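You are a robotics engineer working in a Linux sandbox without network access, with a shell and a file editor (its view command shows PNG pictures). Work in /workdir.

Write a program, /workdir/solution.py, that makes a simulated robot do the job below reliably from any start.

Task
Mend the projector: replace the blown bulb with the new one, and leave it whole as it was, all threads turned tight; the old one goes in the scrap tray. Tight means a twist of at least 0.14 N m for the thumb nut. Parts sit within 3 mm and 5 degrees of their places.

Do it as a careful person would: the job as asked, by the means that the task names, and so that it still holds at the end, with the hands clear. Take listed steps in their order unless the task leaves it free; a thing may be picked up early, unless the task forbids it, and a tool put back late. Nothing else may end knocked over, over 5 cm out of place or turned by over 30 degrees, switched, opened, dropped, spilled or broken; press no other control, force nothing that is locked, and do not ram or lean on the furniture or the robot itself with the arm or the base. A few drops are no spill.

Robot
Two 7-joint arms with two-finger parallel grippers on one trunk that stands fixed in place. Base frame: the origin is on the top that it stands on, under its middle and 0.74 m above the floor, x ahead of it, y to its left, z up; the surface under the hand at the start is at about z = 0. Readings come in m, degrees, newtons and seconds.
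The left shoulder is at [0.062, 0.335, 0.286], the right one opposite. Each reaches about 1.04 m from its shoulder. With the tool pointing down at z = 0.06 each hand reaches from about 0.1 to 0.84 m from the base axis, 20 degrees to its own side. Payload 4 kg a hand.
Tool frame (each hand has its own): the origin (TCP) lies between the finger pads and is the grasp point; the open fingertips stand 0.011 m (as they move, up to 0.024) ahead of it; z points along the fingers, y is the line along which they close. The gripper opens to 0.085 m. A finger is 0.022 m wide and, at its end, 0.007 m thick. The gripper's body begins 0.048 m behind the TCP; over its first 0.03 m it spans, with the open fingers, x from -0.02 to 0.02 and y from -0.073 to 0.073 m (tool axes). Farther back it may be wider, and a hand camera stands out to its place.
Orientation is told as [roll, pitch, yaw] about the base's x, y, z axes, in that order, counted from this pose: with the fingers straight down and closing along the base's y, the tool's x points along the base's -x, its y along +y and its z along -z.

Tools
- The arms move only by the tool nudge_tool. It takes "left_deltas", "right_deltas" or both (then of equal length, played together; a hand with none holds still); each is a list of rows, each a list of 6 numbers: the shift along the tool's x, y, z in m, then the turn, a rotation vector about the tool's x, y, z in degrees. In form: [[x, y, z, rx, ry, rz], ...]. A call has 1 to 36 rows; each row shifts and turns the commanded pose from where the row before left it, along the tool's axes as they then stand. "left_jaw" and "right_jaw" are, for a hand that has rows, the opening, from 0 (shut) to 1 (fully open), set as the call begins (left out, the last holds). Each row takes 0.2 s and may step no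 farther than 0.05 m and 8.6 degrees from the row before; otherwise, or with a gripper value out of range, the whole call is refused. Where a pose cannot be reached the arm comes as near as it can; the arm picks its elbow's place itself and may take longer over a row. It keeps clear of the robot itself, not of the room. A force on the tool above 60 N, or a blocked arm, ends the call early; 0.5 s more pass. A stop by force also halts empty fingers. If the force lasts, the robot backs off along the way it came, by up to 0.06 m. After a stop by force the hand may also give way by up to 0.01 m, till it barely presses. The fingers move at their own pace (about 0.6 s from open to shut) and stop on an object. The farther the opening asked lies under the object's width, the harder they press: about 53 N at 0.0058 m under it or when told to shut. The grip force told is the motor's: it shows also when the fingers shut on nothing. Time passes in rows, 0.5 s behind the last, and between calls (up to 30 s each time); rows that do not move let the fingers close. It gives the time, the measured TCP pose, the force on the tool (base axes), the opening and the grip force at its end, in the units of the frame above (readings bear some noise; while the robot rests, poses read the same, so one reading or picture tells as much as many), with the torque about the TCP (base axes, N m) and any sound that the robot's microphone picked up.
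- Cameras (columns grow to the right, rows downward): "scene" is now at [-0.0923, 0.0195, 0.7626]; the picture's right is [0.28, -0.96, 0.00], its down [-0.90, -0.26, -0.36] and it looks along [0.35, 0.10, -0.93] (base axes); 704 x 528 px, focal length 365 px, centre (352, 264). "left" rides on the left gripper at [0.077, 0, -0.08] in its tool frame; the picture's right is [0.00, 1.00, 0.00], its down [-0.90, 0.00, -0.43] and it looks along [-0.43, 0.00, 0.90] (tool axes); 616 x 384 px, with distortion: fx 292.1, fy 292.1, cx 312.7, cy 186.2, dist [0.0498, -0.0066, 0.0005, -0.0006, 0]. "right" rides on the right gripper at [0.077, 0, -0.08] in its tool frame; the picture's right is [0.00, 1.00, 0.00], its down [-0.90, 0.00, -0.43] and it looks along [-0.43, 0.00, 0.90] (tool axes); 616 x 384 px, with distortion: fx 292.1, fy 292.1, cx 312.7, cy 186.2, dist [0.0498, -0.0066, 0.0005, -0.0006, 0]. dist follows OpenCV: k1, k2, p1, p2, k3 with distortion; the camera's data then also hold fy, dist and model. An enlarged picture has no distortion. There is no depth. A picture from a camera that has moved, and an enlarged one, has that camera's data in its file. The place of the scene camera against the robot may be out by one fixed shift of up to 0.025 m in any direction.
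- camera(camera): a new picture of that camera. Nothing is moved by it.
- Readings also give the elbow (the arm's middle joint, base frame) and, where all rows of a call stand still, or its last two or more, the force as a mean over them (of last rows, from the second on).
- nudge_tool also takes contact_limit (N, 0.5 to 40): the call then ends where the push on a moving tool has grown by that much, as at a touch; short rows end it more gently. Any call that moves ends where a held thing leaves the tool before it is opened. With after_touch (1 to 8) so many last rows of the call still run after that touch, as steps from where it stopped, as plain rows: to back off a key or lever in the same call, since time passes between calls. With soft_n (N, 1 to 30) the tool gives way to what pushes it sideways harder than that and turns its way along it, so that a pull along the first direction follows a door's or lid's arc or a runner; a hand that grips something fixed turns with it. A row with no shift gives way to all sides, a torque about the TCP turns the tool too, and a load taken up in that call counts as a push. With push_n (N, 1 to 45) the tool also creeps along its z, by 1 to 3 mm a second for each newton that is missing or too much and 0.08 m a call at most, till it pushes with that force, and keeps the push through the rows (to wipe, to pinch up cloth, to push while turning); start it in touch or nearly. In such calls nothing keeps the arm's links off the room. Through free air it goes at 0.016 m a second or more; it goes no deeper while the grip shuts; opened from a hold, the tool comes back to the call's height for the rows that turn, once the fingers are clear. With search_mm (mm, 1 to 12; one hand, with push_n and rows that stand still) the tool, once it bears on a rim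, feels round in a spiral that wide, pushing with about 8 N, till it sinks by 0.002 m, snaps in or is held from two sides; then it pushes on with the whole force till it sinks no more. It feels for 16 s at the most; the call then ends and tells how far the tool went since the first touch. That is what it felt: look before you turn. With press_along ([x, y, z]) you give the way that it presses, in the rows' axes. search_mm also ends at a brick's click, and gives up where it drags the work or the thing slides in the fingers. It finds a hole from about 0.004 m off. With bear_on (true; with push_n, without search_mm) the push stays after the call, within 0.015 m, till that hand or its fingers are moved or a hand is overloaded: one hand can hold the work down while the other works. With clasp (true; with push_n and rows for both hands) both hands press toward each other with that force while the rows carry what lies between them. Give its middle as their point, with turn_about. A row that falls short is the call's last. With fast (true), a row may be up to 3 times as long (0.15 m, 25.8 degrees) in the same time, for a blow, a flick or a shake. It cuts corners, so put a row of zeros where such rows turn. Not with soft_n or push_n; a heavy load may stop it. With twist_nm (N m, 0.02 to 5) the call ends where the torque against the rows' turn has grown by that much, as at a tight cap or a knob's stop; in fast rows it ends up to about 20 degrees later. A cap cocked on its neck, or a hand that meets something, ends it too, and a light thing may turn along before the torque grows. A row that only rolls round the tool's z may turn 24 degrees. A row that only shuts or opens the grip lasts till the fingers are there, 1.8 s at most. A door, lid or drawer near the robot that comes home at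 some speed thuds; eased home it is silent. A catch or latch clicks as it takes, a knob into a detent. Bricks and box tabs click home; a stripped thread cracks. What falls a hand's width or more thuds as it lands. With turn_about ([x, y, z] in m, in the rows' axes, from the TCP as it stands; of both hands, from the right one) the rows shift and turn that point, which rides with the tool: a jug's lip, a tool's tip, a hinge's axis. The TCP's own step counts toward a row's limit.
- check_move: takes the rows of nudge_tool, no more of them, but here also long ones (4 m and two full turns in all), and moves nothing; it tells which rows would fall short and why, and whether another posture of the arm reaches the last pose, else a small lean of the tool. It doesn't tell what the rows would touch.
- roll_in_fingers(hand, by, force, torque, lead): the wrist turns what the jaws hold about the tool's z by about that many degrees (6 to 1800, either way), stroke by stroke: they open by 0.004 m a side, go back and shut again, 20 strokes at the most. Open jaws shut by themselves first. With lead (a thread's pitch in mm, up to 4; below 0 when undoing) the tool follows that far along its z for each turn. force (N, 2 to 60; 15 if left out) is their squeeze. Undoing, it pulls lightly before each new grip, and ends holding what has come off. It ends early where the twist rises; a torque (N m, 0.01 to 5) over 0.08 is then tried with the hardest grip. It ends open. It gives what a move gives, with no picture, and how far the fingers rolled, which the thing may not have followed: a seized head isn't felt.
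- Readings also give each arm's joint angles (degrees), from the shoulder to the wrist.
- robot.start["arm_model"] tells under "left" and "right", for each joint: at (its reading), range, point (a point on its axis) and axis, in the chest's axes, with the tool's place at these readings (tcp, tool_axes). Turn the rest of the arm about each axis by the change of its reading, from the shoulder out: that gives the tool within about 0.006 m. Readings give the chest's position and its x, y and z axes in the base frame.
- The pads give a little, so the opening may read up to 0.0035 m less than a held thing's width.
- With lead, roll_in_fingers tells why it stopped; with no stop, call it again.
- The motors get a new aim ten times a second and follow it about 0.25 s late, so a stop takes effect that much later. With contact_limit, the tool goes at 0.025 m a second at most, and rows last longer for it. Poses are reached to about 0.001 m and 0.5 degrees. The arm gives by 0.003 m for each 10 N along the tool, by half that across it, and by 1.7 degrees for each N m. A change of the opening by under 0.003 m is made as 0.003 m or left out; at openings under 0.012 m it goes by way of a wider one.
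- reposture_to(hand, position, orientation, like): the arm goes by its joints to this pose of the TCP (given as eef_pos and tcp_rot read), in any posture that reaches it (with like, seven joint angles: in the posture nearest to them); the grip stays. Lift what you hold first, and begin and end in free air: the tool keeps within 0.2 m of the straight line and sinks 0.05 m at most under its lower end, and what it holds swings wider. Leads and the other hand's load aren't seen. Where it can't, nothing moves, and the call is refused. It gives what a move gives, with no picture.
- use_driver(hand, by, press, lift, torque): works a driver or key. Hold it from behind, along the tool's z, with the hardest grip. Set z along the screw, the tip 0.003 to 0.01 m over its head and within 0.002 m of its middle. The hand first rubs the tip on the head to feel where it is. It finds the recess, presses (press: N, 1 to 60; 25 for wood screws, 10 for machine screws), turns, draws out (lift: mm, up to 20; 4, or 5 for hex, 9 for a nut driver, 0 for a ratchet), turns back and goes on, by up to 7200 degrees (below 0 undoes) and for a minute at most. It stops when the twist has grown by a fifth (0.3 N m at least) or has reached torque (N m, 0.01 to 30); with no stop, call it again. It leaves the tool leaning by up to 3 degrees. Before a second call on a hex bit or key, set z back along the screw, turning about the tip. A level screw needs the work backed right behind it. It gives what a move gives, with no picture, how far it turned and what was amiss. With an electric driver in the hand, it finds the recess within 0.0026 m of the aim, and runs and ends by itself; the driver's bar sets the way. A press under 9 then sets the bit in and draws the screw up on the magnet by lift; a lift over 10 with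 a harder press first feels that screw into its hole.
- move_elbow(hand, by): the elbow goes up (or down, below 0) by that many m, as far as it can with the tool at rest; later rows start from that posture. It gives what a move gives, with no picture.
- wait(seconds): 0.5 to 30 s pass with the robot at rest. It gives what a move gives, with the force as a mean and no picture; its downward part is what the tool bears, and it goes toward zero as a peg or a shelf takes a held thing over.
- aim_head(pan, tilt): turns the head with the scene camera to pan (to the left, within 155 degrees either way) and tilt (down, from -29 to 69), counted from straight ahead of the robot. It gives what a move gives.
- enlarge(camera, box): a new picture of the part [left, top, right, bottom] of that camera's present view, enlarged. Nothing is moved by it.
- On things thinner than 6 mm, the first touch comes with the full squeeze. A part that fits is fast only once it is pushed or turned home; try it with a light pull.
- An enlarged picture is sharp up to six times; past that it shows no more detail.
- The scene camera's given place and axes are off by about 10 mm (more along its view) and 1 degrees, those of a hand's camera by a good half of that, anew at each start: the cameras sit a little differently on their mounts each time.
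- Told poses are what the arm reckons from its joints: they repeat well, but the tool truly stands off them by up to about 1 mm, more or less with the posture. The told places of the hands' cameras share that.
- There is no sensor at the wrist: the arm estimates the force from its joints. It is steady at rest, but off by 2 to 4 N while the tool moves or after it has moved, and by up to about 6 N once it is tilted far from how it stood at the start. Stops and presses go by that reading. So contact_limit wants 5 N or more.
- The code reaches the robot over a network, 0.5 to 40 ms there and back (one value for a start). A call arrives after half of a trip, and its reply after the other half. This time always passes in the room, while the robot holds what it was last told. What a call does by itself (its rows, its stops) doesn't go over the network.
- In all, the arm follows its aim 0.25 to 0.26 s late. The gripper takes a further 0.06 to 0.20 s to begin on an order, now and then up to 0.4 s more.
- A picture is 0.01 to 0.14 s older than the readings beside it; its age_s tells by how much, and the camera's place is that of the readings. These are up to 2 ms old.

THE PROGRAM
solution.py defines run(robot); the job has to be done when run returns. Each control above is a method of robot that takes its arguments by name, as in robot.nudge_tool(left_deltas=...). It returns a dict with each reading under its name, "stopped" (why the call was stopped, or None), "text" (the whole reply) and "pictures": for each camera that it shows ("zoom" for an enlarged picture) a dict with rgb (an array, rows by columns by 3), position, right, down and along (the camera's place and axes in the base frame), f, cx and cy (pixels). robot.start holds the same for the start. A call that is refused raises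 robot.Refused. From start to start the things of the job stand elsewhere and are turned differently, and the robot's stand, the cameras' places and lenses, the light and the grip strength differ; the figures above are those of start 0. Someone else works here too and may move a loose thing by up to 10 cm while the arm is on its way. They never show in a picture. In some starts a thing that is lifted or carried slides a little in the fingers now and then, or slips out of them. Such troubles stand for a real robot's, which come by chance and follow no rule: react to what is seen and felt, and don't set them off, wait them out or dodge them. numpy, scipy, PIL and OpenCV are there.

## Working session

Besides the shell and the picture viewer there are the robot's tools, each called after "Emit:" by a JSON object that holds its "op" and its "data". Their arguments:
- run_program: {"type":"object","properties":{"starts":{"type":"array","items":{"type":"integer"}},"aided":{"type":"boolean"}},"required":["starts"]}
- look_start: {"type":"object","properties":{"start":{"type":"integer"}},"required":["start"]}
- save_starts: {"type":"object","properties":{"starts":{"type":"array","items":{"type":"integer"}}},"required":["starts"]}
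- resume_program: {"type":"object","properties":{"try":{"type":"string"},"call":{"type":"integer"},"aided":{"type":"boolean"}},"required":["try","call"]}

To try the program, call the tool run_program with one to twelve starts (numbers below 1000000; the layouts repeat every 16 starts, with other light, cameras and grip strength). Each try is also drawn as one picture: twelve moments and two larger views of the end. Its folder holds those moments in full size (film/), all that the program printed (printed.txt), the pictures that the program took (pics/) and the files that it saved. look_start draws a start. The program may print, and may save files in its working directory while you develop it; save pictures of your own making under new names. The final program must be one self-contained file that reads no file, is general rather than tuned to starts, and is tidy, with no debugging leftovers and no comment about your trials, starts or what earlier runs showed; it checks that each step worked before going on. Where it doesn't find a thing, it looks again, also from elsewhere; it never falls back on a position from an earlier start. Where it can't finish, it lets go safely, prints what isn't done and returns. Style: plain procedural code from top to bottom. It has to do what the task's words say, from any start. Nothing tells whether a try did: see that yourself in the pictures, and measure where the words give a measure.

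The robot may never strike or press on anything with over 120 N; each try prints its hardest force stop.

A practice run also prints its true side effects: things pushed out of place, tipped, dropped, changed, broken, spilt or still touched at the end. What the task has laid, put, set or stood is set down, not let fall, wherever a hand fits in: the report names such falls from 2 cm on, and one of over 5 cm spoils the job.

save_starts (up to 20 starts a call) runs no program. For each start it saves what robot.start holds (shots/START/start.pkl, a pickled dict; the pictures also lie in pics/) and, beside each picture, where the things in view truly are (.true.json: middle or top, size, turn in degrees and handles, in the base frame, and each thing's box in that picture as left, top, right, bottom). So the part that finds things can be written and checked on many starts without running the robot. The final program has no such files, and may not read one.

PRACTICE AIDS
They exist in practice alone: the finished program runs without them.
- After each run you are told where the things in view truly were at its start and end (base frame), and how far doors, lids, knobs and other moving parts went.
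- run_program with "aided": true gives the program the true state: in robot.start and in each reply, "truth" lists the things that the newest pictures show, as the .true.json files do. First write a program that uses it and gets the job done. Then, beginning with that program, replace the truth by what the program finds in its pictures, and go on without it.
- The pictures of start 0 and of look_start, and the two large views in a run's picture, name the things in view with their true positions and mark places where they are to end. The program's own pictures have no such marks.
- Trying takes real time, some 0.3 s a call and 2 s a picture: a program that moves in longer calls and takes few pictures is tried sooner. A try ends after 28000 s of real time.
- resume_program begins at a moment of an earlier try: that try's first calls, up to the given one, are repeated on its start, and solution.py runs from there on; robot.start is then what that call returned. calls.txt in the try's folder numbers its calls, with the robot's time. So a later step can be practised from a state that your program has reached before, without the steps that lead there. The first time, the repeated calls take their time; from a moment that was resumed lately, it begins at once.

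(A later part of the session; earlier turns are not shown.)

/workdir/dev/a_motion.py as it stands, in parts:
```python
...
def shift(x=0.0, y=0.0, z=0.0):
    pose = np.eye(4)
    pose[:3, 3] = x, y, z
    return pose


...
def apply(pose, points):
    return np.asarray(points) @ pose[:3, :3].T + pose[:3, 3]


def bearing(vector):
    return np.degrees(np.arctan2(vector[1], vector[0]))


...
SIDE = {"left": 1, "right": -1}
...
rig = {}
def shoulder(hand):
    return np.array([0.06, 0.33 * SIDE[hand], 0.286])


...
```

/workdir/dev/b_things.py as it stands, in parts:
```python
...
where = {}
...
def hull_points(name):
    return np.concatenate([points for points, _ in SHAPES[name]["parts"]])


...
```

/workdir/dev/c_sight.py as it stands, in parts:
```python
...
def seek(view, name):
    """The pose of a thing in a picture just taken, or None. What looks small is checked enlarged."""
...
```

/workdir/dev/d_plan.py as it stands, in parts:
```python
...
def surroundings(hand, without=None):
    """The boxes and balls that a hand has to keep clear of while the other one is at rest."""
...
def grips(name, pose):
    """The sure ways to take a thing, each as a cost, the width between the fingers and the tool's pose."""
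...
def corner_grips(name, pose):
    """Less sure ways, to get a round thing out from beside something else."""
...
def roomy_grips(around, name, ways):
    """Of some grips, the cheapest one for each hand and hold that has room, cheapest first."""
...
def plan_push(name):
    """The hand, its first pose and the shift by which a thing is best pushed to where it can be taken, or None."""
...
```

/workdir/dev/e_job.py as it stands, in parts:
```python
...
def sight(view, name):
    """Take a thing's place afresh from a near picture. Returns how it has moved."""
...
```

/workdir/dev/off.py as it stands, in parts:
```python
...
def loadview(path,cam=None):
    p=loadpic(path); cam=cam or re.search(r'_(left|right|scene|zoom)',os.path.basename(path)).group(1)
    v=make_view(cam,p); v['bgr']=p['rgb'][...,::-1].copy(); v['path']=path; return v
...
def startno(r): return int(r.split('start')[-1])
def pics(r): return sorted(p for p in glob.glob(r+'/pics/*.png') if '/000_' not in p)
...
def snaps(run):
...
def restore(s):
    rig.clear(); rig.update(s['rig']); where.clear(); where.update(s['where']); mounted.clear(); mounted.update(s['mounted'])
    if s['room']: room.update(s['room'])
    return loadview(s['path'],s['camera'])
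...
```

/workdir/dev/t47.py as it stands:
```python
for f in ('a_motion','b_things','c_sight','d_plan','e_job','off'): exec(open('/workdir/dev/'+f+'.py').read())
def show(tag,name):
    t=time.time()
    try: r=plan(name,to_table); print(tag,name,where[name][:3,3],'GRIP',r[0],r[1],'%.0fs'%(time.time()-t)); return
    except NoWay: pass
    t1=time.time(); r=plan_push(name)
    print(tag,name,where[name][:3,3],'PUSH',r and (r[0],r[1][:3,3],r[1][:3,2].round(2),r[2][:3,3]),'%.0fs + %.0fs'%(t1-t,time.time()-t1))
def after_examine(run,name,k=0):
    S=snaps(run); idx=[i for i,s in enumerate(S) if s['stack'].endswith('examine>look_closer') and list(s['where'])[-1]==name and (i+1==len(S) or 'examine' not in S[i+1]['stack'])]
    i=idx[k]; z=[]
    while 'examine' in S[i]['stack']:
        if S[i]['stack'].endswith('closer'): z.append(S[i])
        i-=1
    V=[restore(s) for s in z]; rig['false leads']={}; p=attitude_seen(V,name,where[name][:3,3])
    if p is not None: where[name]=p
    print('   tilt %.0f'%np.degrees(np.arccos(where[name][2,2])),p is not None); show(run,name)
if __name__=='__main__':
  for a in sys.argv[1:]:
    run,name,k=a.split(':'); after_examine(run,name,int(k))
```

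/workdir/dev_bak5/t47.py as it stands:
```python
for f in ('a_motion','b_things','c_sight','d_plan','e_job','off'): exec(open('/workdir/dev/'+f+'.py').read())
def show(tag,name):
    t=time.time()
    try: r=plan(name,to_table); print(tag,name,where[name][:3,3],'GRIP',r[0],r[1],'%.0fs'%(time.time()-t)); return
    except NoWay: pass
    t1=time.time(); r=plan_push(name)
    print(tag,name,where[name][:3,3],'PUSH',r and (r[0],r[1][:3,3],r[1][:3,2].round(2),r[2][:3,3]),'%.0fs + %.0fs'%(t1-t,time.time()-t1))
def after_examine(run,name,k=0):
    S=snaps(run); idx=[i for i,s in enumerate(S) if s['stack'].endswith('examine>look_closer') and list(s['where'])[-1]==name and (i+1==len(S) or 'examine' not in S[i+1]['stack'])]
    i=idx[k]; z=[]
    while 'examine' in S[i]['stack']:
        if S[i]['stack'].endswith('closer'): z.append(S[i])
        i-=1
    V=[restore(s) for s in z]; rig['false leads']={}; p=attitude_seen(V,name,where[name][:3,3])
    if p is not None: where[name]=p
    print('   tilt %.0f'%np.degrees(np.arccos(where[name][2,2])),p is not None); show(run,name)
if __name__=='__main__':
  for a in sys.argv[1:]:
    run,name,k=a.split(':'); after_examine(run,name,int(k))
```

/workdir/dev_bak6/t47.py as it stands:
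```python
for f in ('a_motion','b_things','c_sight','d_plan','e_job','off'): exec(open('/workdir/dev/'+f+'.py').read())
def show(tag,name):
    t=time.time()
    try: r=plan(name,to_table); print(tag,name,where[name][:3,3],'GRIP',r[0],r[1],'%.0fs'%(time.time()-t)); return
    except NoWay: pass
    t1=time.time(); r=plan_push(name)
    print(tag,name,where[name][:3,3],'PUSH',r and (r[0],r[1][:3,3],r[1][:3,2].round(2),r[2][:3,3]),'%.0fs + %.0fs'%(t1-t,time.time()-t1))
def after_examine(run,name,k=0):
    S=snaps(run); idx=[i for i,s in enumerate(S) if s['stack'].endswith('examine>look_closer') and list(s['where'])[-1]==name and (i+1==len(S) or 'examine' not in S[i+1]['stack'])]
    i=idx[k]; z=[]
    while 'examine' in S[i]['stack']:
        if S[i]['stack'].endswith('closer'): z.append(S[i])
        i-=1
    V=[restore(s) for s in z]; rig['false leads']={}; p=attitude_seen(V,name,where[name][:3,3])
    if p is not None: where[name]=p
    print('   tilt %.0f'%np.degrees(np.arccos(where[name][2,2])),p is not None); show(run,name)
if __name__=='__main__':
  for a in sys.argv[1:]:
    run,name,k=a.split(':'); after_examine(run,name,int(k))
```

```bash
cd /workdir && grep -n "STEP stand_up" -A40 runs/032_start155/log.txt | cut -c1-200 | head -60; grep -n "TROUBLE" -B25 -A12 runs/032_start155/log.txt | cut -c1-200; sed -n 1,12p runs/031_start155/calls.txt; sed -n 110,260p runs/031_start155/calls.txt | awk '{printf "%s:%s ", $2,$4} END{print ""}'
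```

```text
104:=== STEP stand_up new bulb
105- 100.5 stand_up>pick_up>reach>travel>set_jaws r [419.7, -329.9, 599.2] [-0.2, 20.1, 180.0] F[0, 1, 0] M0.00 w73.3 g0 q[0, 0, 1, 54, 0, 106, 0]  
106- 105.2 stand_up>pick_up>reach>travel r [331.5, 23.8, 426.2] [-10.2, 12.2, -120.2] F[2, -1, 0] M0.02 w73.3 g0 q[42, 11, -1, 74, -13, 86, 17]  
107- 107.8 stand_up>pick_up>reach>travel r [-42.0, 115.9, 250.0] [-22.4, 9.1, -71.0] F[1, 0, 1] M-0.08 w73.3 g0 q[85, 23, -2, 94, -26, 66, 35]  
108- 111.1 stand_up>pick_up>reach>travel r [15.5, 172.8, 82.5] [-0.2, -5.1, 11.8] F[1, 0, 1] M0.00 w73.3 g0 q[96, 41, -3, 92, 10, 47, 86]  
109- 111.8 stand_up>pick_up>reach>travel>set_jaws r [15.5, 172.8, 82.6] [-0.2, -5.1, 11.7] F[1, 0, 1] M0.01 w73.3 g0 q[96, 41, -3, 92, 10, 47, 86]  
110-   pic 37 camera right stand_up>pick_up>reach>look
111-      sight new bulb moved [ 0.   2.3  1.2 -0.1  0.   0. ] like 0.89
112- 112.8 stand_up>pick_up>reach>true_up r [18.3, 171.6, 82.5] [-0.2, -5.1, 11.7] F[1, 2, 0] M-0.01 w73.3 g0 q[96, 41, -3, 93, 10, 47, 87]  
113- 115.7 stand_up>pick_up>reach>feel_down r [18.8, 172.1, 22.3] [-0.2, -5.1, 11.7] F[0, 0, 0] M0.01 w73.3 g0 q[96, 47, -2, 95, 10, 39, 86]  
114- 116.8 stand_up>pick_up>grasp>set_jaws r [17.7, 172.0, 22.2] [-0.2, -5.1, 12.2] F[0, 0, 0] M-0.01 w60.0 g23 q[96, 47, -2, 95, 10, 39, 86]  
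115- 119.7 stand_up>pick_up>lift r [18.1, 172.5, 82.2] [-0.2, -5.1, 12.2] F[1, 2, 0] M-0.03 w60.0 g23 q[95, 41, -4, 93, 10, 47, 87]  
116- 131.0 stand_up>set_on_table>bring>travel r [-11.8, 167.3, 142.6] [8.1, 5.2, 3.6] F[0, 0, -2] M0.00 w60.0 g23 q[90, 31, -7, 98, -2, 42, 88]  
117- 132.6 stand_up>set_on_table>bring>travel r [11.2, 168.3, 302.4] [12.9, 8.5, -7.8] F[1, 0, -2] M-0.01 w60.0 g23 q[86, 17, -7, 89, -4, 60, 80]  
118- 135.1 stand_up>set_on_table>bring>travel r [325.6, -107.5, 176.8] [0.7, -7.5, -39.2] F[1, 0, 0] M-0.09 w60.0 g24 q[46, 14, 0, 118, 10, 47, 88]  
119- 138.1 stand_up>set_on_table>bring>travel r [269.9, -168.6, 82.4] [-0.2, -5.2, -90.0] F[1, 1, -1] M-0.07 w60.0 g24 q[42, 22, 1, 134, 8, 28, 42]  
120- 140.6 stand_up>set_on_table>lower>feel_down r [269.7, -168.1, 36.8] [-0.1, -5.2, -89.9] F[-1, 1, 1] M0.15 w60.0 g24 q[44, 30, 2, 137, 9, 17, 40]  
121- 142.8 stand_up>set_on_table>lower>feel_down r [269.8, -169.1, 26.0] [-0.1, -5.2, -89.9] F[-1, 0, 2] M0.12 w60.0 g24 q[44, 32, 3, 137, 10, 15, 39] STOP stopped in row 8 (right hand): the force on 
122-      LOWER new bulb 3.8
123- 143.9 stand_up>set_on_table>let_go>set_jaws r [269.7, -168.2, 25.8] [-0.2, -5.2, -89.9] F[0, 0, 1] M0.06 w73.3 g0 q[44, 32, 3, 137, 10, 15, 39]  
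124- 145.2 stand_up>set_on_table>let_go r [269.8, -168.8, 86.5] [-0.1, -5.2, -89.9] F[0, 1, 0] M-0.01 w73.3 g0 q[42, 21, 0, 134, 8, 29, 41]  
125-   pic 38 camera right stand_up>set_on_table>look
126-      sight new bulb moved [ 0.   2.9 -0.1 -0.5  0.   0. ] like 0.88
127-   pic 39 camera right stand_up>find>viewpoints>look
128-      seek new bulb right [ 0.27  -0.173  0.012]
129- 154.0 stand_up>pick_up>reach>travel>retire>travel r [463.4, -197.8, 315.5] [6.5, 6.0, -137.1] F[0, 1, 0] M-0.20 w73.3 g0 q[21, 10, 0, 94, 4, 68, 21]  
130- 156.7 stand_up>pick_up>reach>travel>retire>travel r [420.1, -330.4, 599.8] [-0.1, 20.0, 179.8] F[1, 1, -2] M-0.21 w73.3 g0 q[10, 0, 10, 54, 0, 106, 0]  
131- 157.8 stand_up>pick_up>reach>travel>set_jaws l [420.1, 330.0, 600.1] [0.2, 20.0, 179.8] F[-1, 1, -1] M0.02 w37.6 g0 q[0, 0, 1, 54, 0, 106, 1]  
132- 160.7 stand_up>pick_up>reach>travel l [506.1, 239.7, 484.0] [-6.1, 19.6, -164.8] F[0, 2, -1] M-0.01 w38.1 g0 q[22, 11, -1, 65, 17, 92, -37]  
133- 163.3 stand_up>pick_up>reach>travel l [527.0, 90.4, 372.5] [-7.9, 32.3, -160.4] F[-2, 0, 0] M0.00 w38.1 g0 q[45, 22, 0, 76, 34, 78, -74]  
134- 165.9 stand_up>pick_up>reach>travel l [450.3, -86.7, 258.4] [4.1, 43.9, -161.7] F[-1, 1, 0] M-0.02 w38.1 g0 q[69, 32, 0, 88, 50, 63, -111]  
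135- 168.4 stand_up>pick_up>reach>travel l [257.4, -209.2, 123.4] [19.3, 41.9, -168.1] F[-2, -1, -1] M0.25 w38.1 g0 q[92, 43, 1, 99, 67, 48, -148]  
136- 169.8 stand_up>pick_up>reach>travel l [255.6, -173.1, 87.2] [0.2, 45.0, -179.4] F[-4, 0, 0] M0.12 w37.6 g0 q[92, 49, -2, 94, 59, 58, -136]  
137- 170.4 stand_up>pick_up>reach>travel>set_jaws l [255.6, -173.1, 87.4] [0.2, 45.0, -179.4] F[-4, 0, 0] M0.15 w37.6 g0 q[92, 49, -2, 94, 59, 58, -136]  
138-   pic 40 camera left stand_up>pick_up>reach>look
139-      sight new bulb moved [-0.  -1.  -0.6 -0.3 -0.   0. ] like 0.90
140- 171.4 stand_up>pick_up>reach>true_up l [255.8, -172.0, 87.3] [0.2, 45.0, -179.4] F[-4, 0, 0] M0.11 w38.1 g0 q[92, 49, -2, 95, 59, 57, -136]  
141- 174.3 stand_up>pick_up>reach>feel_down l [256.2, -171.6, 27.4] [0.2, 45.0, -179.4] F[-2, -1, 0] M0.30 w37.6 g0 q[93, 56, 0, 94, 62, 53, -142]  
142- 175.4 stand_up>pick_up>grasp>set_jaws l [256.1, -171.6, 27.4] [0.2, 45.0, -179.4] F[-2, 0, 0] M0.31 w24.8 g23 q[93, 56, 0, 94, 62, 53, -142]  
143- 178.3 stand_up>pick_up>lift l [255.8, -171.7, 87.6] [0.2, 45.0, -179.3] F[-1, 0, -1] M0.07 w24.8 g23 q[92, 49, -1, 95, 58, 57, -136]  
144- 189.8 stand_up>set_on_table>bring>travel l [272.3, -156.4, 112.6] [-7.1, 40.4, 166.3] F[-2, 0, 0] M0.03 w24.8 g23 q[88, 43, -1, 100, 57, 52, -121]  
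597-      sight rear nut moved [-0.3  0.4  0.   0.   0.   0. ] like 0.90
598-1087.9 screw_on>put_on>pick_up>reach>true_up r [300.5, 190.3, 86.8] [-0.2, 0.0, -179.9] F[1, 1, 1] M-0.06 w34.8 g0 q[65, 48, 0, 76, 0, 56, -65]  
599-1090.8 screw_on>put_on>pick_up>reach>feel_down r [300.6, 189.4, 26.0] [-0.1, -0.1, -179.9] F[0, 0, 1] M-0.01 w34.8 g0 q[65, 53, 1, 78, -1, 49, -64]  
600-1091.9 screw_on>put_on>pick_up>grasp>set_jaws r [300.7, 189.6, 26.3] [-0.1, -0.1, -179.9] F[0, 0, 2] M-0.01 w21.3 g40 q[65, 53, 1, 78, -1, 49, -64]  
601-1094.8 screw_on>put_on>pick_up>lift r [300.8, 189.7, 86.3] [-0.1, 0.0, -179.9] F[1, 0, 0] M-0.10 w21.3 g40 q[65, 48, 1, 76, -1, 56, -64]  
602-1097.2 screw_on>put_on>bring>travel r [311.0, 294.5, 175.1] [-21.4, 3.5, 175.4] F[1, 1, -1] M0.02 w21.3 g40 q[66, 41, 0, 75, -6, 42, -66]  
603-1099.5 screw_on>put_on>bring>travel r [129.0, 178.4, 234.4] [-0.2, 0.1, 165.1] F[2, 1, 0] M-0.02 w21.3 g40 q[83, 31, 1, 78, 0, 71, -97]  
604-1101.6 screw_on>put_on>lower>feel_down r [129.9, 178.5, 195.1] [-0.2, 0.1, 165.1] F[1, 1, 2] M-0.05 w21.3 g40 q[82, 33, 0, 83, 0, 64, -97]  
605-1103.5 screw_on>put_on>lower>feel_down r [130.6, 179.5, 185.7] [-0.4, -0.1, 165.0] F[0, 1, 3] M-0.08 w21.3 g40 q[82, 33, 0, 83, 0, 63, -97] STOP stopped in row 7 (right hand): the force on the too
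606-      LOWER rear nut 5.4
607-1120.6 screw_on>put_on>feel_for_hole r [130.3, 179.7, 184.1] [0.5, 0.5, 165.2] F[4, -1, 5] M-0.12 w21.3 g40 q[83, 34, 1, 82, 0, 64, -97]  the right tool went since the first touch: [-0.0002, 0.000
608-1121.3 screw_on>put_on>feel_for_hole r [130.3, 179.7, 184.1] [0.5, 0.6, 165.2] F[4, 0, 0] M-0.11 w21.3 g40 q[83, 34, 1, 82, 0, 64, -97]  
609-1122.0 screw_on>put_on>lower>true_up r [129.6, 178.6, 188.9] [-0.2, -0.3, 165.2] F[2, 0, 1] M-0.14 w21.3 g40 q[82, 33, 0, 83, 0, 63, -96]  
610-1123.6 screw_on>put_on>lower>feel_down r [130.0, 179.3, 184.3] [-0.2, -0.3, 165.2] F[2, 0, 1] M0.00 w21.3 g40 q[82, 34, 0, 84, 0, 63, -96] STOP stopped in row 5 (right hand): the force on the tool
611-      LOWER rear nut 4.0
612-1130.5 screw_on>put_on>feel_for_hole r [129.9, 180.0, 184.2] [0.6, -0.2, 165.0] F[1, 0, 2] M-0.11 w21.3 g40 q[82, 34, 0, 82, 0, 64, -97] STOP stopped in row 1 (right hand): it sank and bears again
613-1131.2 screw_on>put_on>feel_for_hole r [130.1, 180.2, 187.2] [0.5, -0.2, 165.0] F[-1, 0, 1] M-0.13 w21.3 g40 q[82, 34, 0, 82, 0, 64, -97]  
614-1132.0 screw_on>put_on>lower>true_up r [129.6, 179.3, 187.3] [-0.3, 0.1, 165.0] F[0, 1, 1] M-0.12 w21.3 g40 q[82, 33, 0, 83, 0, 63, -97]  
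615-1133.5 screw_on>put_on>lower>feel_down r [129.9, 179.5, 184.4] [-0.3, 0.1, 165.0] F[2, 0, 1] M-0.17 w21.3 g40 q[82, 34, 0, 83, 0, 63, -97] STOP stopped in row 5 (right hand): the force on the tool
616-      LOWER rear nut 4.1
617-1140.7 screw_on>put_on>feel_for_hole r [130.3, 180.2, 184.2] [0.5, 0.0, 164.9] F[1, 0, 2] M-0.14 w21.3 g40 q[82, 34, 0, 82, 0, 64, -97] STOP stopped in row 1 (right hand): it sank and bears again,
618-1141.4 screw_on>put_on>feel_for_hole r [130.1, 180.1, 187.2] [0.5, 0.0, 164.9] F[0, 0, 0] M-0.11 w21.3 g40 q[82, 34, 0, 82, 0, 64, -97]  
619-1142.1 screw_on>put_on>lower>true_up r [130.4, 178.7, 187.7] [-0.3, -0.2, 164.9] F[0, 0, 1] M-0.16 w21.3 g40 q[82, 33, 0, 83, 0, 63, -97]  
620-1143.6 screw_on>put_on>lower>feel_down r [130.5, 179.0, 184.2] [-0.1, -0.2, 164.9] F[0, 2, 1] M0.00 w21.3 g40 q[82, 34, 0, 83, 0, 63, -97] STOP stopped in row 5 (right hand): the force on the tool
621-      LOWER rear nut 3.9
622:!!! TROUBLE the rear nut stands 4 mm off its place
623-1145.1 recover r [130.5, 179.0, 184.2] [-0.2, -0.2, 164.9] F[0, 2, 1] M-0.03 w21.3 g40 q[82, 34, 0, 83, 0, 63, -97]  
624-1150.4 recover r [130.2, 178.6, 305.1] [-0.2, -0.2, 165.0] F[1, 0, -1] M-0.19 w21.3 g40 q[82, 28, 0, 69, 0, 82, -97]  
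625-1159.3 recover>set_on_table>bring>travel r [350.7, 225.3, 115.5] [-7.2, 5.1, 175.2] F[1, 0, 0] M0.06 w21.3 g40 q[63, 47, 0, 72, 3, 52, -69]  
626-1160.4 recover>set_on_table>bring>travel r [299.4, 189.5, 86.2] [-0.1, 0.0, 179.9] F[3, 1, 0] M-0.01 w21.3 g40 q[65, 48, 0, 76, 0, 56, -65]  
627-1162.7 recover>set_on_table>lower>feel_down r [299.9, 190.2, 41.1] [-0.1, 0.0, 179.9] F[1, 0, 0] M-0.07 w21.3 g40 q[65, 51, 0, 78, 0, 51, -65]  
628-1165.0 recover>set_on_table>lower>feel_down r [299.8, 189.9, 30.3] [-0.1, 0.0, 179.9] F[0, 0, 2] M-0.04 w21.3 g40 q[65, 52, 0, 78, 0, 50, -65] STOP stopped in row 9 (right hand): the force on the 
629-      LOWER rear nut 4.0
630-1165.8 recover>set_on_table>let_go>set_jaws r [299.8, 189.8, 30.2] [-0.1, 0.0, 179.9] F[0, 0, 2] M-0.03 w35.2 g0 q[65, 52, 0, 78, 0, 50, -65]  
631-1167.2 recover>set_on_table>let_go r [299.9, 189.7, 90.4] [-0.1, 0.0, 179.9] F[2, 1, 0] M-0.06 w35.2 g0 q[65, 47, 0, 76, 0, 57, -65]  
632-   pic 82 camera right recover>set_on_table>look
633-      sight rear nut moved [0.2 0.9 0.  0.  0.  0. ] like 0.89
634-   pic 83 camera right screw_on>put_on>stand_up>find>viewpoints>look
1 8.2 s reposture_to
2 8.2 s camera
3 9.3 s nudge_tool
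4 16.4 s reposture_to
5 16.4 s camera
6 17.4 s nudge_tool
7 18.4 s aim_head
8 18.4 s camera
9 18.5 s camera
10 18.5 s camera
11 19.1 s enlarge
12 19.2 s enlarge
180.7:camera 183.6:reposture_to 184.3:nudge_tool 184.3:camera 187.6:reposture_to 190.3:reposture_to 196.7:reposture_to 199.3:reposture_to 201.6:reposture_to 202.3:nudge_tool 202.3:camera 202.5:enlarge 206.2:reposture_to 210.5:reposture_to 214.8:reposture_to 215.5:nudge_tool 215.5:camera 215.7:enlarge 220.6:reposture_to 222.8:reposture_to 225.0:reposture_to 227.2:reposture_to 227.9:nudge_tool 227.9:camera 228.1:enlarge 228.4:enlarge 231.2:reposture_to 233.5:reposture_to 235.2:reposture_to 235.9:nudge_tool 235.9:camera 238.1:reposture_to 238.8:nudge_tool 238.8:camera 241.5:reposture_to 242.2:nudge_tool 242.2:camera 245.8:reposture_to 249.0:reposture_to 251.2:reposture_to 253.8:reposture_to 256.6:reposture_to 257.3:nudge_tool 257.3:camera 260.1:reposture_to 260.8:nudge_tool 260.8:camera 263.7:reposture_to 266.6:reposture_to 268.6:reposture_to 270.5:reposture_to 271.2:nudge_tool 271.2:camera 273.1:reposture_to 274.9:reposture_to 276.6:aim_head 276.6:camera 276.8:enlarge 277.1:enlarge 277.3:enlarge 277.5:enlarge 279.6:aim_head 279.6:camera 279.8:enlarge 279.9:enlarge 284.1:aim_head 284.1:camera 286.0:aim_head 286.0:camera 286.3:enlarge 286.5:enlarge 286.8:enlarge 287.0:enlarge 287.2:enlarge 289.2:aim_head 289.2:camera 289.4:enlarge 289.6:enlarge 289.9:enlarge 290.1:enlarge 290.3:enlarge 293.6:reposture_to 296.6:reposture_to 297.3:nudge_tool 297.3:camera 306.9:wait 312.2:nudge_tool 312.2:camera 312.5:enlarge 323.3:wait 328.6:nudge_tool 328.6:camera 328.9:enlarge 329.2:enlarge 329.4:enlarge 332.1:reposture_to 334.1:reposture_to 336.0:reposture_to 338.3:reposture_to 339.0:nudge_tool 339.0:camera 339.3:enlarge 339.7:camera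 339.9:enlarge 340.1:enlarge 340.3:enlarge 340.5:enlarge 340.7:enlarge 341.0:camera 341.2:enlarge 348.4:reposture_to 352.3:reposture_to 354.3:reposture_to 355.0:nudge_tool 355.0:camera 358.6:reposture_to 361.5:reposture_to 362.2:nudge_tool 362.2:camera 365.1:reposture_to 365.8:nudge_tool 365.8:camera 369.1:reposture_to 371.8:reposture_to 380.4:reposture_to 383.1:reposture_to 385.7:reposture_to 386.4:nudge_tool 386.4:camera 386.6:enlarge 390.1:reposture_to 394.4:reposture_to 398.7:reposture_to 399.4:nudge_tool 399.4:camera 399.6:enlarge 405.6:reposture_to 408.1:reposture_to 410.5:reposture_to 411.2:nudge_tool 411.2:camera 411.4:enlarge 411.7:enlarge 414.6:reposture_to 416.9:reposture_to 418.6:reposture_to 419.3:nudge_tool 419.3:camera 421.7:reposture_to 422.4:nudge_tool 422.4:camera 
```

```bash
cd /workdir && cat > dev/t59.py <<'E'
exec(open('/workdir/dev/t47.py').read().split("if __name__")[0])
S=snaps('032_start155'); s=[x for x in S if 'stand_up' in x['stack']][0]; restore(s)
print({k:v[:3,3].round(3).tolist() for k,v in where.items()})
F=sorted(pics('/workdir/runs/031_start155'),key=lambda p:int(p.split('/')[-1].split('_')[0]))
v=loadview(F[36]); print(F[36])
sight(v,'new bulb'); print(where['new bulb'])
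show('31','new bulb')
for i in range(37,48):
    if 'zoom' in F[i]: continue
    v=loadview(F[i]); keep=where.pop('new bulb'); p=seek(v,'new bulb'); print(F[i].split('/')[-1], None if p is None else (p[:3,3], p[:3,2]))
    where['new bulb']=keep
E
python dev/t59.py
```

```text
{'projector': [0.15, 0.134, -0.0], 'tray': [0.085, -0.189, 0.014], 'holder': [0.157, 0.343, 0.009], 'new bulb': [0.017, 0.173, 0.012], 'front nut': [0.17, 0.089, 0.155], 'rear nut': [0.13, 0.179, 0.155], 'hood': [0.15, 0.134, 0.113], 'old bulb': [0.15, 0.142, 0.108]}
/workdir/runs/031_start155/pics/091_right.png
[[ 0.      0.9881  0.1541  0.0202]
 [-0.      0.1541 -0.9881  0.0977]
 [-1.      0.      0.      0.0125]
 [ 0.      0.      0.      1.    ]]
31 new bulb [0.0202 0.0977 0.0125] PUSH None 3s + 5s
095_right.png (array([0.0203, 0.0981, 0.0125]), array([ 0.1765, -0.9843,  0.    ]))Traceback (most recent call last):
  File "/workdir/dev/t59.py", line 10, in <module>
    v=loadview(F[i]); keep=where.pop('new bulb'); p=seek(v,'new bulb'); print(F[i].split('/')[-1], None if p is None else (p[:3,3], p[:3,2]))
                                                    ~~~~^^^^^^^^^^^^^^
  File "<string>", line 316, in seek
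  File "<string>", line 64, in look_closer
  File "<string>", line 178, in command
KeyError: 'robot'
```

```bash
cd /workdir && nproc && free -g | head -2 && cat dev/a_motion.py | sed -n 1,330p
```

```text
2
               total        used        free      shared  buff/cache   available
Mem:               3           0           3           0           0           3
"""Mend the projector: nuts off, hood off, old bulb to the tray, new bulb in, hood on, nuts tight.

Lengths are in m, angles in degrees, and poses are 4 x 4 matrices in the base frame.
A step that goes wrong raises RuntimeError; it is then begun again from a fresh look.
"""
import heapq
import itertools

import cv2
import numpy as np
from scipy.optimize import least_squares
from scipy.spatial.distance import cdist
from scipy.spatial.transform import Rotation

# ----------------------------------------------------------------------------- poses

FINGERS_DOWN = np.diag([1.0, -1.0, -1.0, 1.0])
HALF_TURN = np.diag([-1.0, -1.0, 1.0, 1.0])


def shift(x=0.0, y=0.0, z=0.0):
    pose = np.eye(4)
    pose[:3, 3] = x, y, z
    return pose


def turn(axis, degrees):
    i, j = {"x": (1, 2), "y": (2, 0), "z": (0, 1)}[axis]
    cos, sin = np.cos(np.radians(degrees)), np.sin(np.radians(degrees))
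    pose = np.eye(4)
    pose[i, i], pose[i, j], pose[j, i], pose[j, j] = cos, -sin, sin, cos
    return pose


def step(row):
    """The pose change of a row: a shift, then a rotation vector."""
    pose = shift(*row[:3])
    pose[:3, :3] = cv2.Rodrigues(np.radians(np.array(row[3:], float)))[0]
    return pose


def row_between(first, second):
    change = np.linalg.inv(first) @ second
    return np.r_[change[:3, 3], Rotation.from_matrix(change[:3, :3]).as_rotvec(degrees=True)]


def apply(pose, points):
    return np.asarray(points) @ pose[:3, :3].T + pose[:3, 3]


def bearing(vector):
    return np.degrees(np.arctan2(vector[1], vector[0]))


def distance(first, second):
    return np.linalg.norm(first[:3, 3] - second[:3, 3])


def raised(pose, height):
    return shift(z=height) @ pose


def tool_pose(point, heading, lean=0.0):
    """Fingers down at a point, the camera toward the heading; a lean above 0 lowers the camera."""
    return shift(*point) @ turn("z", heading) @ turn("y", lean) @ FINGERS_DOWN


# ----------------------------------------------------------------------------- the arms

SIDE = {"left": 1, "right": -1}
UPPER_ARM, FOREARM, WRIST_TO_TCP = 0.421, 0.3145, 0.3095
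JOINT_LIMITS = np.array([170, 120, 170, 142, 170, 113, 170])
FULL_OPENING = 0.085
HAND_CAMERA = (0.077, 0, -0.08)

rig = {}


def shoulder(hand):
    return np.array([0.06, 0.33 * SIDE[hand], 0.286])


def other(hand):
    return "left" if hand == "right" else "right"


def outward(hand, point):
    """The heading at which the last joint is in the middle of its range."""
    return bearing(np.asarray(point)[:2] - shoulder(hand)[:2])


def links(hand, joints):
    """Elbow, wrist and tool pose at these joint angles."""
    side = SIDE[hand]
    elbow = (shift(*shoulder(hand)) @ turn("z", -side * joints[0]) @ turn("y", joints[1])
             @ shift(z=UPPER_ARM))
    wrist = elbow @ turn("z", side * joints[2]) @ turn("y", joints[3]) @ shift(z=FOREARM)
    tool = (wrist @ turn("z", side * joints[4]) @ turn("y", joints[5]) @ turn("z", side * joints[6])
            @ shift(z=WRIST_TO_TCP) @ HALF_TURN)
    return elbow[:3, 3], wrist[:3, 3], tool


def posture(hand, pose, like=np.zeros(7)):
    """Joint angles for a tool pose with the elbow straight up, or None if it is out of reach."""
    span = pose[:3, 3] - WRIST_TO_TCP * pose[:3, 2] - shoulder(hand)
    length = np.linalg.norm(span)
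    if not 0.2 < length < UPPER_ARM + FOREARM - 0.015 or np.hypot(span[0], span[1]) < 0.1:
        return None
    bend = np.arccos((length ** 2 - UPPER_ARM ** 2 - FOREARM ** 2) / (2 * UPPER_ARM * FOREARM))
    tip = np.arccos(span[2] / length) - np.arcsin(FOREARM * np.sin(bend) / length)
    swing, tip, bend = bearing(span), np.degrees(tip), np.degrees(bend)
    hand_turn = (turn("z", swing) @ turn("y", tip + bend)).T @ pose @ HALF_TURN
    options = []
    for flip in (0, 180):
        roll = (bearing(hand_turn[:3, 2]) + flip + 180) % 360 - 180
        rest = turn("z", -roll) @ hand_turn
        pitch = np.degrees(np.arctan2(rest[0, 2], rest[2, 2]))
        spin = bearing((turn("y", -pitch) @ rest)[:3, 0])
        side = SIDE[hand]
        joints = np.array([-side * swing, tip, 0, bend, side * roll, pitch, side * spin])
        if abs(swing) < 125 and (np.abs(joints) < JOINT_LIMITS).all():
            options.append(joints)
    return min(options, key=lambda q: abs(q[4]) + 0.5 * abs(q[4] - like[4]), default=None)


def fingertip(width):
    """How far the fingertips stand ahead of the TCP at this opening."""
    return np.sqrt(0.0572 ** 2 - (width / 2 - 0.005) ** 2) - 0.0328


def finger_balls(width):
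    """Balls (x, y, z, radius) in the tool frame that cover both fingers."""
    pad, tip = width / 2, fingertip(width)
    quarter = [(0.0075, pad + 0.0035, tip - 0.0035, 0.005), (0.0075, pad + 0.0035, tip - 0.012, 0.005),
               (0.0075, pad + 0.005, tip - 0.022, 0.007), (0.0065, pad + 0.01, tip - 0.036, 0.011),
               (0.0065, pad + 0.0255, tip - 0.051, 0.011), (0.013, pad + 0.006, tip - 0.048, 0.009),
               (0.005, pad / 2 + 0.04, -0.056, 0.016), (0.004, 0.054, -0.078, 0.02)]
    return np.array([(a * x, b * y, z, r) for x, y, z, r in quarter for a in (1, -1) for b in (1, -1)])


HAND_BALLS = np.array([
    (0, 0.02, -0.073, 0.029), (0, -0.02, -0.073, 0.029), (0, 0, -0.11, 0.048), (0, 0, -0.15, 0.052),
    (-0.04, 0, -0.107, 0.033), (0.072, 0.01, -0.092, 0.031), (0.072, -0.01, -0.092, 0.031),
    (0.048, 0.025, -0.175, 0.036), (0.048, -0.025, -0.175, 0.036), (0, 0, -0.2, 0.058),
    (0, 0, -0.25, 0.06), (0, 0, -0.31, 0.068)])
MAST_BALLS = np.array([(-0.01 - 0.105 * t, 0, 0.13 + 0.47 * t, 0.03) for t in np.linspace(-0.1, 1.1, 20)]
                      + [(-0.11, 0, 0.76, 0.1)])


def placed(pose, balls):
    return np.c_[apply(pose, balls[:, :3]), balls[:, 3]]


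def rod(start, end, radius, count):
    return np.c_[np.linspace(start, end, count), np.full(count, radius)]


def column_balls(hand):
    return rod(shoulder(hand) * [1, 1, 0], shoulder(hand), 0.048, 13)


def arm_balls(hand, joints):
    elbow, wrist, _ = links(hand, joints)
    return np.r_[rod(shoulder(hand), elbow, 0.068, 8), rod(elbow, wrist, 0.064, 6)]


def robot_balls(hand):
    """Balls that cover one whole arm as it stands."""
    gripper = np.r_[HAND_BALLS, finger_balls(reading(hand, "gripper_width"))]
    return np.r_[column_balls(hand), arm_balls(hand, reading(hand, "joint angles")),
                 placed(measured(hand), gripper)]


# ----------------------------------------------------------------------------- commands


def command(name, **arguments):
    reply = getattr(rig["robot"], name)(**arguments)
    if "clock" in reply:
        rig["now"] = reply
    return reply


def reading(hand, name):
    return np.array(rig["now"][hand + "_" + name])


def measured(hand):
    pose = shift(*reading(hand, "eef_pos"))
    angles = Rotation.from_euler("xyz", reading(hand, "tcp_rot"), degrees=True)
    pose[:3, :3] = angles.as_matrix() @ np.diag([-1.0, 1.0, -1.0])
    return pose


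def aim(hand):
    """The pose that the hand was last told to take."""
    return rig["aim"][hand]


def rows_through(hand, poses):
    """Rows from the present aim through these poses, as finely rounded as the robot takes them."""
    rows, at = [], aim(hand)
    for pose in poses:
        row = row_between(at, pose)
        rows.append(np.r_[row[:3].round(4), row[3:].round(1)].tolist())
        at = at @ step(rows[-1])
    return rows, at


def stopped_as_asked(hand, reply):
    """True for a stop by a touch that was asked for; any other stop is a trouble."""
    why = reply["stopped"] or ("out of reach" if "out of reach" in reply["text"] else None)
    if why:
        rig["aim"][hand] = measured(hand)
        if "asked" not in why:
            raise RuntimeError("the %s hand stopped: %s" % (hand, why))
    return bool(why)


def play(hand, poses, width=None, **limits):
    """Move through the poses, a row each. Returns whether one of the limits ended the move."""
    for first in range(0, len(poses), 36):
        rows, end = rows_through(hand, poses[first:first + 36])
        arguments = {hand + "_deltas": rows, **limits}
        if width is not None:
            arguments[hand + "_jaw"] = float(np.clip(width / FULL_OPENING, 0, 1))
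        reply = command("nudge_tool", **arguments)
        rig["aim"][hand] = end
        if stopped_as_asked(hand, reply):
            return True
    return False


def line(first, second, stride=0.03, sweep=8.0):
    row = row_between(first, second)
    count = int(np.ceil(max(1, np.linalg.norm(row[:3]) / stride, np.linalg.norm(row[3:]) / sweep)))
    return [first @ step(row * (i + 1) / count) for i in range(count)]


def move(hand, pose, width=None, stride=0.03, **limits):
    return play(hand, line(aim(hand), pose, stride), width, **limits)


def set_jaws(hand, width):
    play(hand, [aim(hand)], width)
    return float(reading(hand, "gripper_width"))


def spin(hand, degrees, advance=0.0, width=None):
    """Turn about the tool's z while advancing along it; the jaws are set before the turn."""
    count = int(np.ceil(abs(degrees) / 12))
    parts = np.arange(0 if width is not None else 1, count + 1) / count
    poses = [aim(hand) @ shift(z=advance * part) @ turn("z", degrees * part) for part in parts]
    play(hand, poses, width)


def reposture(hand, pose, joints):
    angles = Rotation.from_matrix(pose[:3, :3] @ np.diag([-1.0, 1.0, -1.0])).as_euler("xyz", degrees=True)
    reply = command("reposture_to", hand=hand, position=pose[:3, 3].round(4).tolist(),
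                    orientation=angles.round(2).tolist(), like=joints.round(1).tolist())
    rig["aim"][hand] = pose
    stopped_as_asked(hand, reply)
```

```bash
cd /workdir && cat dev/b_things.py && sed -n 305,335p dev/d_plan.py
```

```text
# ----------------------------------------------------------------------------- the things
# A shape has a frame at its middle, z along its axis (the projector's is on the table under the
# hood, x toward the lens). Its "parts" are convex coloured pieces to find it by, "outlines" and
# "details" serve to fit it, and "blocks" are the boxes that the robot has to keep clear of.


def box(x, y, z):
    return np.array(list(itertools.product(x, y, z)), float)


def turned(*profile, x=0.0):
    """The points of a round part about a vertical axis, from pairs of radius and height."""
    angles = np.linspace(0, 2 * np.pi, 24, endpoint=False)
    return np.array([(x + r * np.cos(a), r * np.sin(a), z) for r, z in profile for a in angles])


def solid(half, parts, details=(), **more):
    blocks = np.array([[(-h, h) for h in half]])
    return {"half": half, "parts": parts, "outlines": parts, "details": list(details), "blocks": blocks, **more}


DECK, HOOD_TOP, POST_TOP, SOCKET_TOP, TRAY_FLOOR = 0.078, 0.148, 0.159, 0.092, 0.004
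PITCH, THREAD = 0.001, 0.006
BULB_BASE = (turned((0.0097, -0.03), (0.0097, -0.0115)), "brass")
BULB_GLASS = turned((0.0105, -0.0115), (0.0125, -0.007), (0.0125, 0.0205))
BULB_CAP = turned((0.0125, 0.0205), (0.0122, 0.0235), (0.009, 0.0275), (0.003, 0.03))
BULB = {"width": 0.025, "pinch": 0.011, "waist": 0.007, "round": True}
TRAY_OUTLINE = np.concatenate([turned((0.011, 0.014), (0.006, -0.014)) + corner
                               for corner in box((-0.054, 0.054), (-0.039, 0.039), (0,))])

KNURL = turned((0.0103, -0.0035), (0.011, -0.0028), (0.011, 0.0068), (0.0103, 0.0075))
COLLAR = turned((0.0074, -0.0075), (0.0074, -0.0035))
NUT = solid((0.011, 0.011, 0.0075), [(KNURL, "brass"), (COLLAR, "brass")],
            [(turned((0.0036, z)), "dark") for z in (0.0074, -0.0074)], outlines=[(np.r_[KNURL, COLLAR], "brass")],
            width=0.0218, pinch=0.0065, waist=0.0, round=True)
NEW_BULB = solid((0.0125, 0.0125, 0.03), [(BULB_CAP, "blue"), BULB_BASE, (BULB_GLASS, "grey")], **BULB)
OLD_BULB = solid((0.0125, 0.0125, 0.03), [BULB_BASE, (np.r_[turned((0.0105, -0.0115)), BULB_CAP], "dark")], **BULB)
TOP_SLOTS = [(box((x - 0.0017, x + 0.0017), (-0.0164, 0.0164), (0.0354,)), "slot")
             for x in 0.0015 + 0.0097 * np.arange(-2.5, 3)]
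SIDE_SLOTS = [(box((-0.036, 0.036), (y,), (z - 0.0015, z + 0.0015)), "slot")
              for y in (-0.0274, 0.0274) for z in 0.003 + 0.008 * np.arange(-2, 3)]
HOOD = solid((0.052, 0.027, 0.035), [(box((-0.052, 0.052), (-0.027, 0.027), (-0.035, 0.035)), "teal")],
             TOP_SLOTS + SIDE_SLOTS, width=0.054, pinch=0.013, round=False)
HOLDER = solid((0.025, 0.025, 0.009), [(box((-0.025, 0.025), (-0.025, 0.025), (-0.009, 0.009)), "brass")],
               round=False)
TRAY = solid((0.065, 0.05, 0.014), [(TRAY_OUTLINE, "red")], round=False, blocks=np.array([
    [(-0.065, -0.057), (-0.05, 0.05), (-0.014, 0.014)], [(0.057, 0.065), (-0.05, 0.05), (-0.014, 0.014)],
    [(-0.065, 0.065), (-0.05, -0.042), (-0.014, 0.014)], [(-0.065, 0.065), (0.042, 0.05), (-0.014, 0.014)],
    [(-0.065, 0.065), (-0.05, 0.05), (-0.014, TRAY_FLOOR - 0.014)]]))
CASE = [(box((-0.0812, -0.0628), (0.0478, 0.0606), (0.080, 0.083)), "red"),
        (box((-0.094, 0.141), (-0.074, 0.074), (0, DECK - 0.001)), "grey")]
PROJECTOR = {
    "parts": CASE, "outlines": CASE, "details": [], "round": False,
    "blocks": np.array([
        [(-0.095, 0.142), (-0.075, 0.075), (0, DECK)], [(0.1, 0.108), (-0.07, 0.07), (0, 0.137)],
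        [(0.108, 0.193), (-0.036, 0.036), (0.07, 0.146)], [(-0.084, -0.06), (0.046, 0.062), (0, 0.088)],
        [(0.0425, 0.0475), (0.0175, 0.0225), (0, POST_TOP)],
        [(-0.0475, -0.0425), (-0.0225, -0.0175), (0, POST_TOP)],
        [(0.019, 0.027), (-0.017, 0.017), (0, 0.13)], [(-0.04, -0.03), (-0.017, 0.017), (0, 0.13)]])}
SOCKET_RING = (turned((0.0158, DECK), (0.0158, SOCKET_TOP - 0.001), x=-0.008), "light")
MAST_BLOCKS = np.array([[(-0.055, 0.055), (-0.055, 0.055), (0, 0.06)], [(-0.1, 0.072), (-0.03, 0.03), (0, 0.115)]])

SHAPES = {"projector": PROJECTOR, "hood": HOOD, "front nut": NUT, "rear nut": NUT, "old bulb": OLD_BULB,
          "new bulb": NEW_BULB, "tray": TRAY, "holder": HOLDER}
HOMES = {"hood": shift(0, 0, 0.113), "front nut": shift(0.0452, 0.0201, 0.1555),
         "rear nut": shift(-0.0452, -0.0201, 0.1555), "old bulb": shift(-0.008, 0, 0.108),
         "new bulb": shift(-0.008, 0, 0.108)}
NUTS = ("front nut", "rear nut")

where = {}
mounted = set()


def home(name):
    return where["projector"] @ HOMES[name]


def upright(pose):
    return pose[2, 2] > 0.8


def hull_points(name):
    return np.concatenate([points for points, _ in SHAPES[name]["parts"]])


def pieces(name, kind):
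    """The parts, outlines or details of a thing; the projector's take in what is mounted on it in sight."""
    own = list(SHAPES[name][kind])
    if name == "projector":
        riders = [rider for rider in ("hood",) + NUTS if rider in mounted]
        own = [(apply(HOMES[rider], points), colour)
               for rider in riders for points, colour in SHAPES[rider][kind]] + own
        if kind == "details" and "hood" not in mounted:
            own.append(SOCKET_RING)
    return own


def within(name, point, half_x, half_y, middle=0.0):
    if name not in where:
        return False
    x, y, _ = apply(np.linalg.inv(where[name]), point)
    return abs(x - middle) < half_x and abs(y) < half_y


def ground(name, point):
    """The height of the surface on which a loose thing would rest at a point."""
    if name in ("projector", "tray", "holder"):
        return 0.0
    if name != "hood" and within("hood", point, 0.052, 0.027):
        return where["hood"][2, 3] + HOOD["half"][2]
    if within("projector", point, 0.118, 0.075, 0.0235):
        return DECK
    return TRAY_FLOOR if within("tray", point, 0.06, 0.045) else 0.0


def grounded(name, attitude):
    """A thing turned in this way, with its middle over the origin and its lowest point on the table."""
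    return shift(z=-apply(attitude, hull_points(name))[:, 2].min()) @ attitude


def resting_poses(name):
    """The ways in which a thing can rest over the origin."""
    shape = SHAPES[name]
    if shape["round"]:
        steep, slant = ((0, 180), (45, 90)) if shape is NUT else ((0,), (90,))
        attitudes = ([turn("y", tilt) for tilt in steep]
                     + [turn("z", yaw) @ turn("y", tilt) for tilt in slant for yaw in range(0, 360, 20)])
    elif shape is HOOD:
        attitudes = [turn("z", yaw) @ turn(axis, tilt) for yaw in range(0, 360, 15)
                     for axis, tilt in (("y", 0), ("y", 90), ("y", 180), ("x", 90))]
    else:
        attitudes = [turn("z", yaw) for yaw in (range(0, 360, 10) if shape is PROJECTOR else range(0, 180, 15))]
    return [grounded(name, attitude) for attitude in attitudes]


    return np.linalg.inv(tool) @ (facing(where[name], tool) if round_grip else where[name])


def lift_for(name):
    return 0.105 if name == "hood" else HOVER


def load_balls(name, hold):
    return placed(hold, cover(SHAPES[name]["blocks"], 0.025))


def detour(around, ends, gear):
    """A cost for how high a load has to go to pass straight from one tool pose to another."""
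    for level in (0.1, 0.2, 0.28):
        if level > max(end[2, 3] for end in ends):
            first, second = (posture(around["hand"], raised(end, level - end[2, 3])) for end in ends)
            if first is not None and second is not None and all(
                    gaps(around, joints, gear).min() > 0
                    for joints in np.linspace(first, second, int(strides(first, second) / 2) + 2)):
                return 4 * (level - 0.1)
    return 3.5


def best_goal(around, name, width, hold, start, goals, bound=np.inf):
    """The cheapest of the goals (cost, pose of the thing) for a thing held in this way, from a tool pose."""
    gear, to_tool, best = gripper_balls(width + SLACK), np.linalg.inv(hold), (bound, None)
    loaded, joints = np.r_[gear, load_balls(name, hold)], posture(around["hand"], start)
    for cost, goal in goals:
        if cost >= best[0]:
            break
        tool = goal @ to_tool
```

```bash
cd /workdir && cat > dev/t60.py <<'E'
exec(open('/workdir/dev/t47.py').read().split("if __name__")[0])
def world(run):
    S=snaps(run); s=[x for x in S if 'stand_up' in x['stack']][0]; restore(s); rig['failed postures']={h:[] for h in SIDE}; rig['hand']=None
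def collides(name,pose,margin=0.004):
    a=surroundings('left',name); pts=apply(pose,hull_points(name))
    local=pts@a['frames'][:,:3].T+a['frames'][:,3]
    d=np.sqrt((np.maximum(np.abs(local)-a['halves'],0).reshape(len(pts),-1,3)**2).sum(2)).min()
    col=min(np.hypot(*(pts[:,:2]-shoulder(h)[:2]).T).min()-0.048 for h in SIDE)
    return min(d,col)<margin
def verdict(name):
    around={h:surroundings(h,name) for h in SIDE}
    if roomy_grips(around,name,grips(name,where[name])): return '.'
    if roomy_grips(around,name,corner_grips(name,where[name])): return 'c'
    return 'p' if plan_push(name) else 'X'
if __name__=='__main__':
  for run in sys.argv[1:]:
    world(run); base=where['new bulb'].copy(); t=time.time()
    print(run,startno(run)%16,'bulb',base[:2,3].round(3),'axis %.0f'%bearing(base[:3,2]),'proj',where['projector'][:2,3].round(3),'%.0f'%bearing(where['projector'][:3,0]))
    for dx in np.arange(0.1,-0.11,-0.02):
        row=''
        for dy in np.arange(0.1,-0.11,-0.02):
            if np.hypot(dx,dy)>0.105: row+=' '; continue
            where['new bulb']=shift(dx,dy)@base
            row+='#' if collides('new bulb',where['new bulb']) else verdict('new bulb')
        print('   ',row)
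    print('   %.0f s'%(time.time()-t),flush=True)
E
ls runs | grep -E "^02[67]_" | tr '\n' ' '
(OMP_NUM_THREADS=1 python dev/t60.py 026_start128 026_start129 026_start130 026_start131 026_start132 026_start133 026_start134 026_start135 > /tmp/m1.txt 2>&1 &
OMP_NUM_THREADS=1 python dev/t60.py 027_start136 027_start137 027_start138 032_start155 027_start140 027_start141 027_start142 027_start143 > /tmp/m2.txt 2>&1 & wait); paste /tmp/m1.txt /tmp/m2.txt | column -t -s$'\t'
```

```text
026_start124 026_start125 026_start126 026_start127 026_start128 026_start129 026_start130 026_start131 026_start132 026_start133 026_start134 026_start135 027_start136 027_start137 027_start138 027_start139 027_start140 027_start141 027_start142 027_start143 027_start144 027_start145 027_start146 027_start147 bash: column: command not found
```

```bash
cd /workdir && python - <<'E'
for f in ('/tmp/m1.txt','/tmp/m2.txt'):
    L=open(f).read().split('\n'); B=[L[i:i+13] for i in range(0,len(L)-12,13)]
    for b in B: print(b[0],b[12])
    for k in range(1,12): print(' | '.join(b[k][4:].ljust(11) for b in B))
E
```

```text
027_start136 8 bulb [0.317 0.078] axis 32 proj [0.199 0.185] -90    5 s
027_start137 9 bulb [0.289 0.316] axis 166 proj [0.2   0.185] -90    3 s
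027_start138 10 bulb [0.069 0.207] axis 137 proj [0.2   0.134] -90    26 s
032_start155 11 bulb [0.017 0.173] axis -78 proj [0.15  0.134] -90    23 s
027_start140 12 bulb [ 0.117 -0.183] axis -167 proj [ 0.15  -0.035] 90    2 s
027_start141 13 bulb [0.292 0.493] axis 131 proj [0.2   0.186] -90    4 s
027_start142 14 bulb [0.281 0.325] axis 96 proj [0.15  0.135] -90    6 s
027_start143 15 bulb [ 0.218 -0.214] axis -175 proj [ 0.15  -0.035] 90    17 s
    ...     |     ...     |     ###     |     ###     |     ...     |     ...     |     ...     |     cXX    
  .......   |   .......   |   c######   |   #######   |   ##.....   |   .......   |   .......   |   ...cc..  
 .........  |  .........  |  #X#######  |  #########  |  ###..####  |  .........  |  .........  |  ......... 
 .........  |  .........  |  #########  |  #########  |  ###..####  |  .........  |  .........  |  #........ 
........... | .......#### | ###cc...... | ##X.....cX# | ####..##### | ........... | ........... | ##.........
........... | .......#### | ###........ | #.......cX# | ####...#### | ........... | ........... | ##.........
#######.... | ......##### | ###c....... | Xc........# | ####...#### | ........... | ........... | ##.........
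 #######..  |  ###..####  |  #Xc......  |  .........  |  ###...###  |  ........#  |  .........  |  #...####. 
 ########.  |  ###..####  |  XX.......  |  .........  |  ###......  |  .......##  |  ........#  |  #...####. 
  #######   |   ##..###   |   p......   |   .......   |   .......   |   ......#   |   .......   |   ...####  
    ###     |     .c#     |     ...     |     ...     |     ...     |     ...     |     ###     |     .##    
```

```bash
cd /workdir && cat /tmp/m1.txt | head; ls runs/026_start128 runs/025* | head -30; grep -l "stand_up" runs/02[2-7]_*/log.txt | wc -l; ls runs | grep -E "^02[2-5]_" | tr '\n' ' '
```

```text
Traceback (most recent call last):
  File "/workdir/dev/t60.py", line 17, in <module>
    world(run); base=where['new bulb'].copy(); t=time.time()
    ~~~~~^^^^^
  File "/workdir/dev/t60.py", line 3, in world
    S=snaps(run); s=[x for x in S if 'stand_up' in x['stack']][0]; restore(s); rig['failed postures']={h:[] for h in SIDE}; rig['hand']=None
  File "<string>", line 46, in snaps
FileNotFoundError: [Errno 2] No such file or directory: '/workdir/runs/026_start128/snaps.pkl'
runs/025_start112:
calls.txt
film
film.png
log.txt
pics
printed.txt
snaps.pkl
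solution.py

runs/025_start113:
calls.txt
film
film.png
log.txt
pics
printed.txt
snaps.pkl
solution.py

runs/025_start114:
calls.txt
film
film.png
log.txt
pics
printed.txt
snaps.pkl
solution.py

36
022_start100 022_start101 022_start102 022_start103 022_start104 022_start105 022_start106 022_start107 022_start108 022_start109 022_start110 022_start111 023_start106 024_start104 025_start112 025_start113 025_start114 025_start115 025_start116 025_start117 025_start118 025_start119 025_start120 025_start121 025_start122 025_start123 
```

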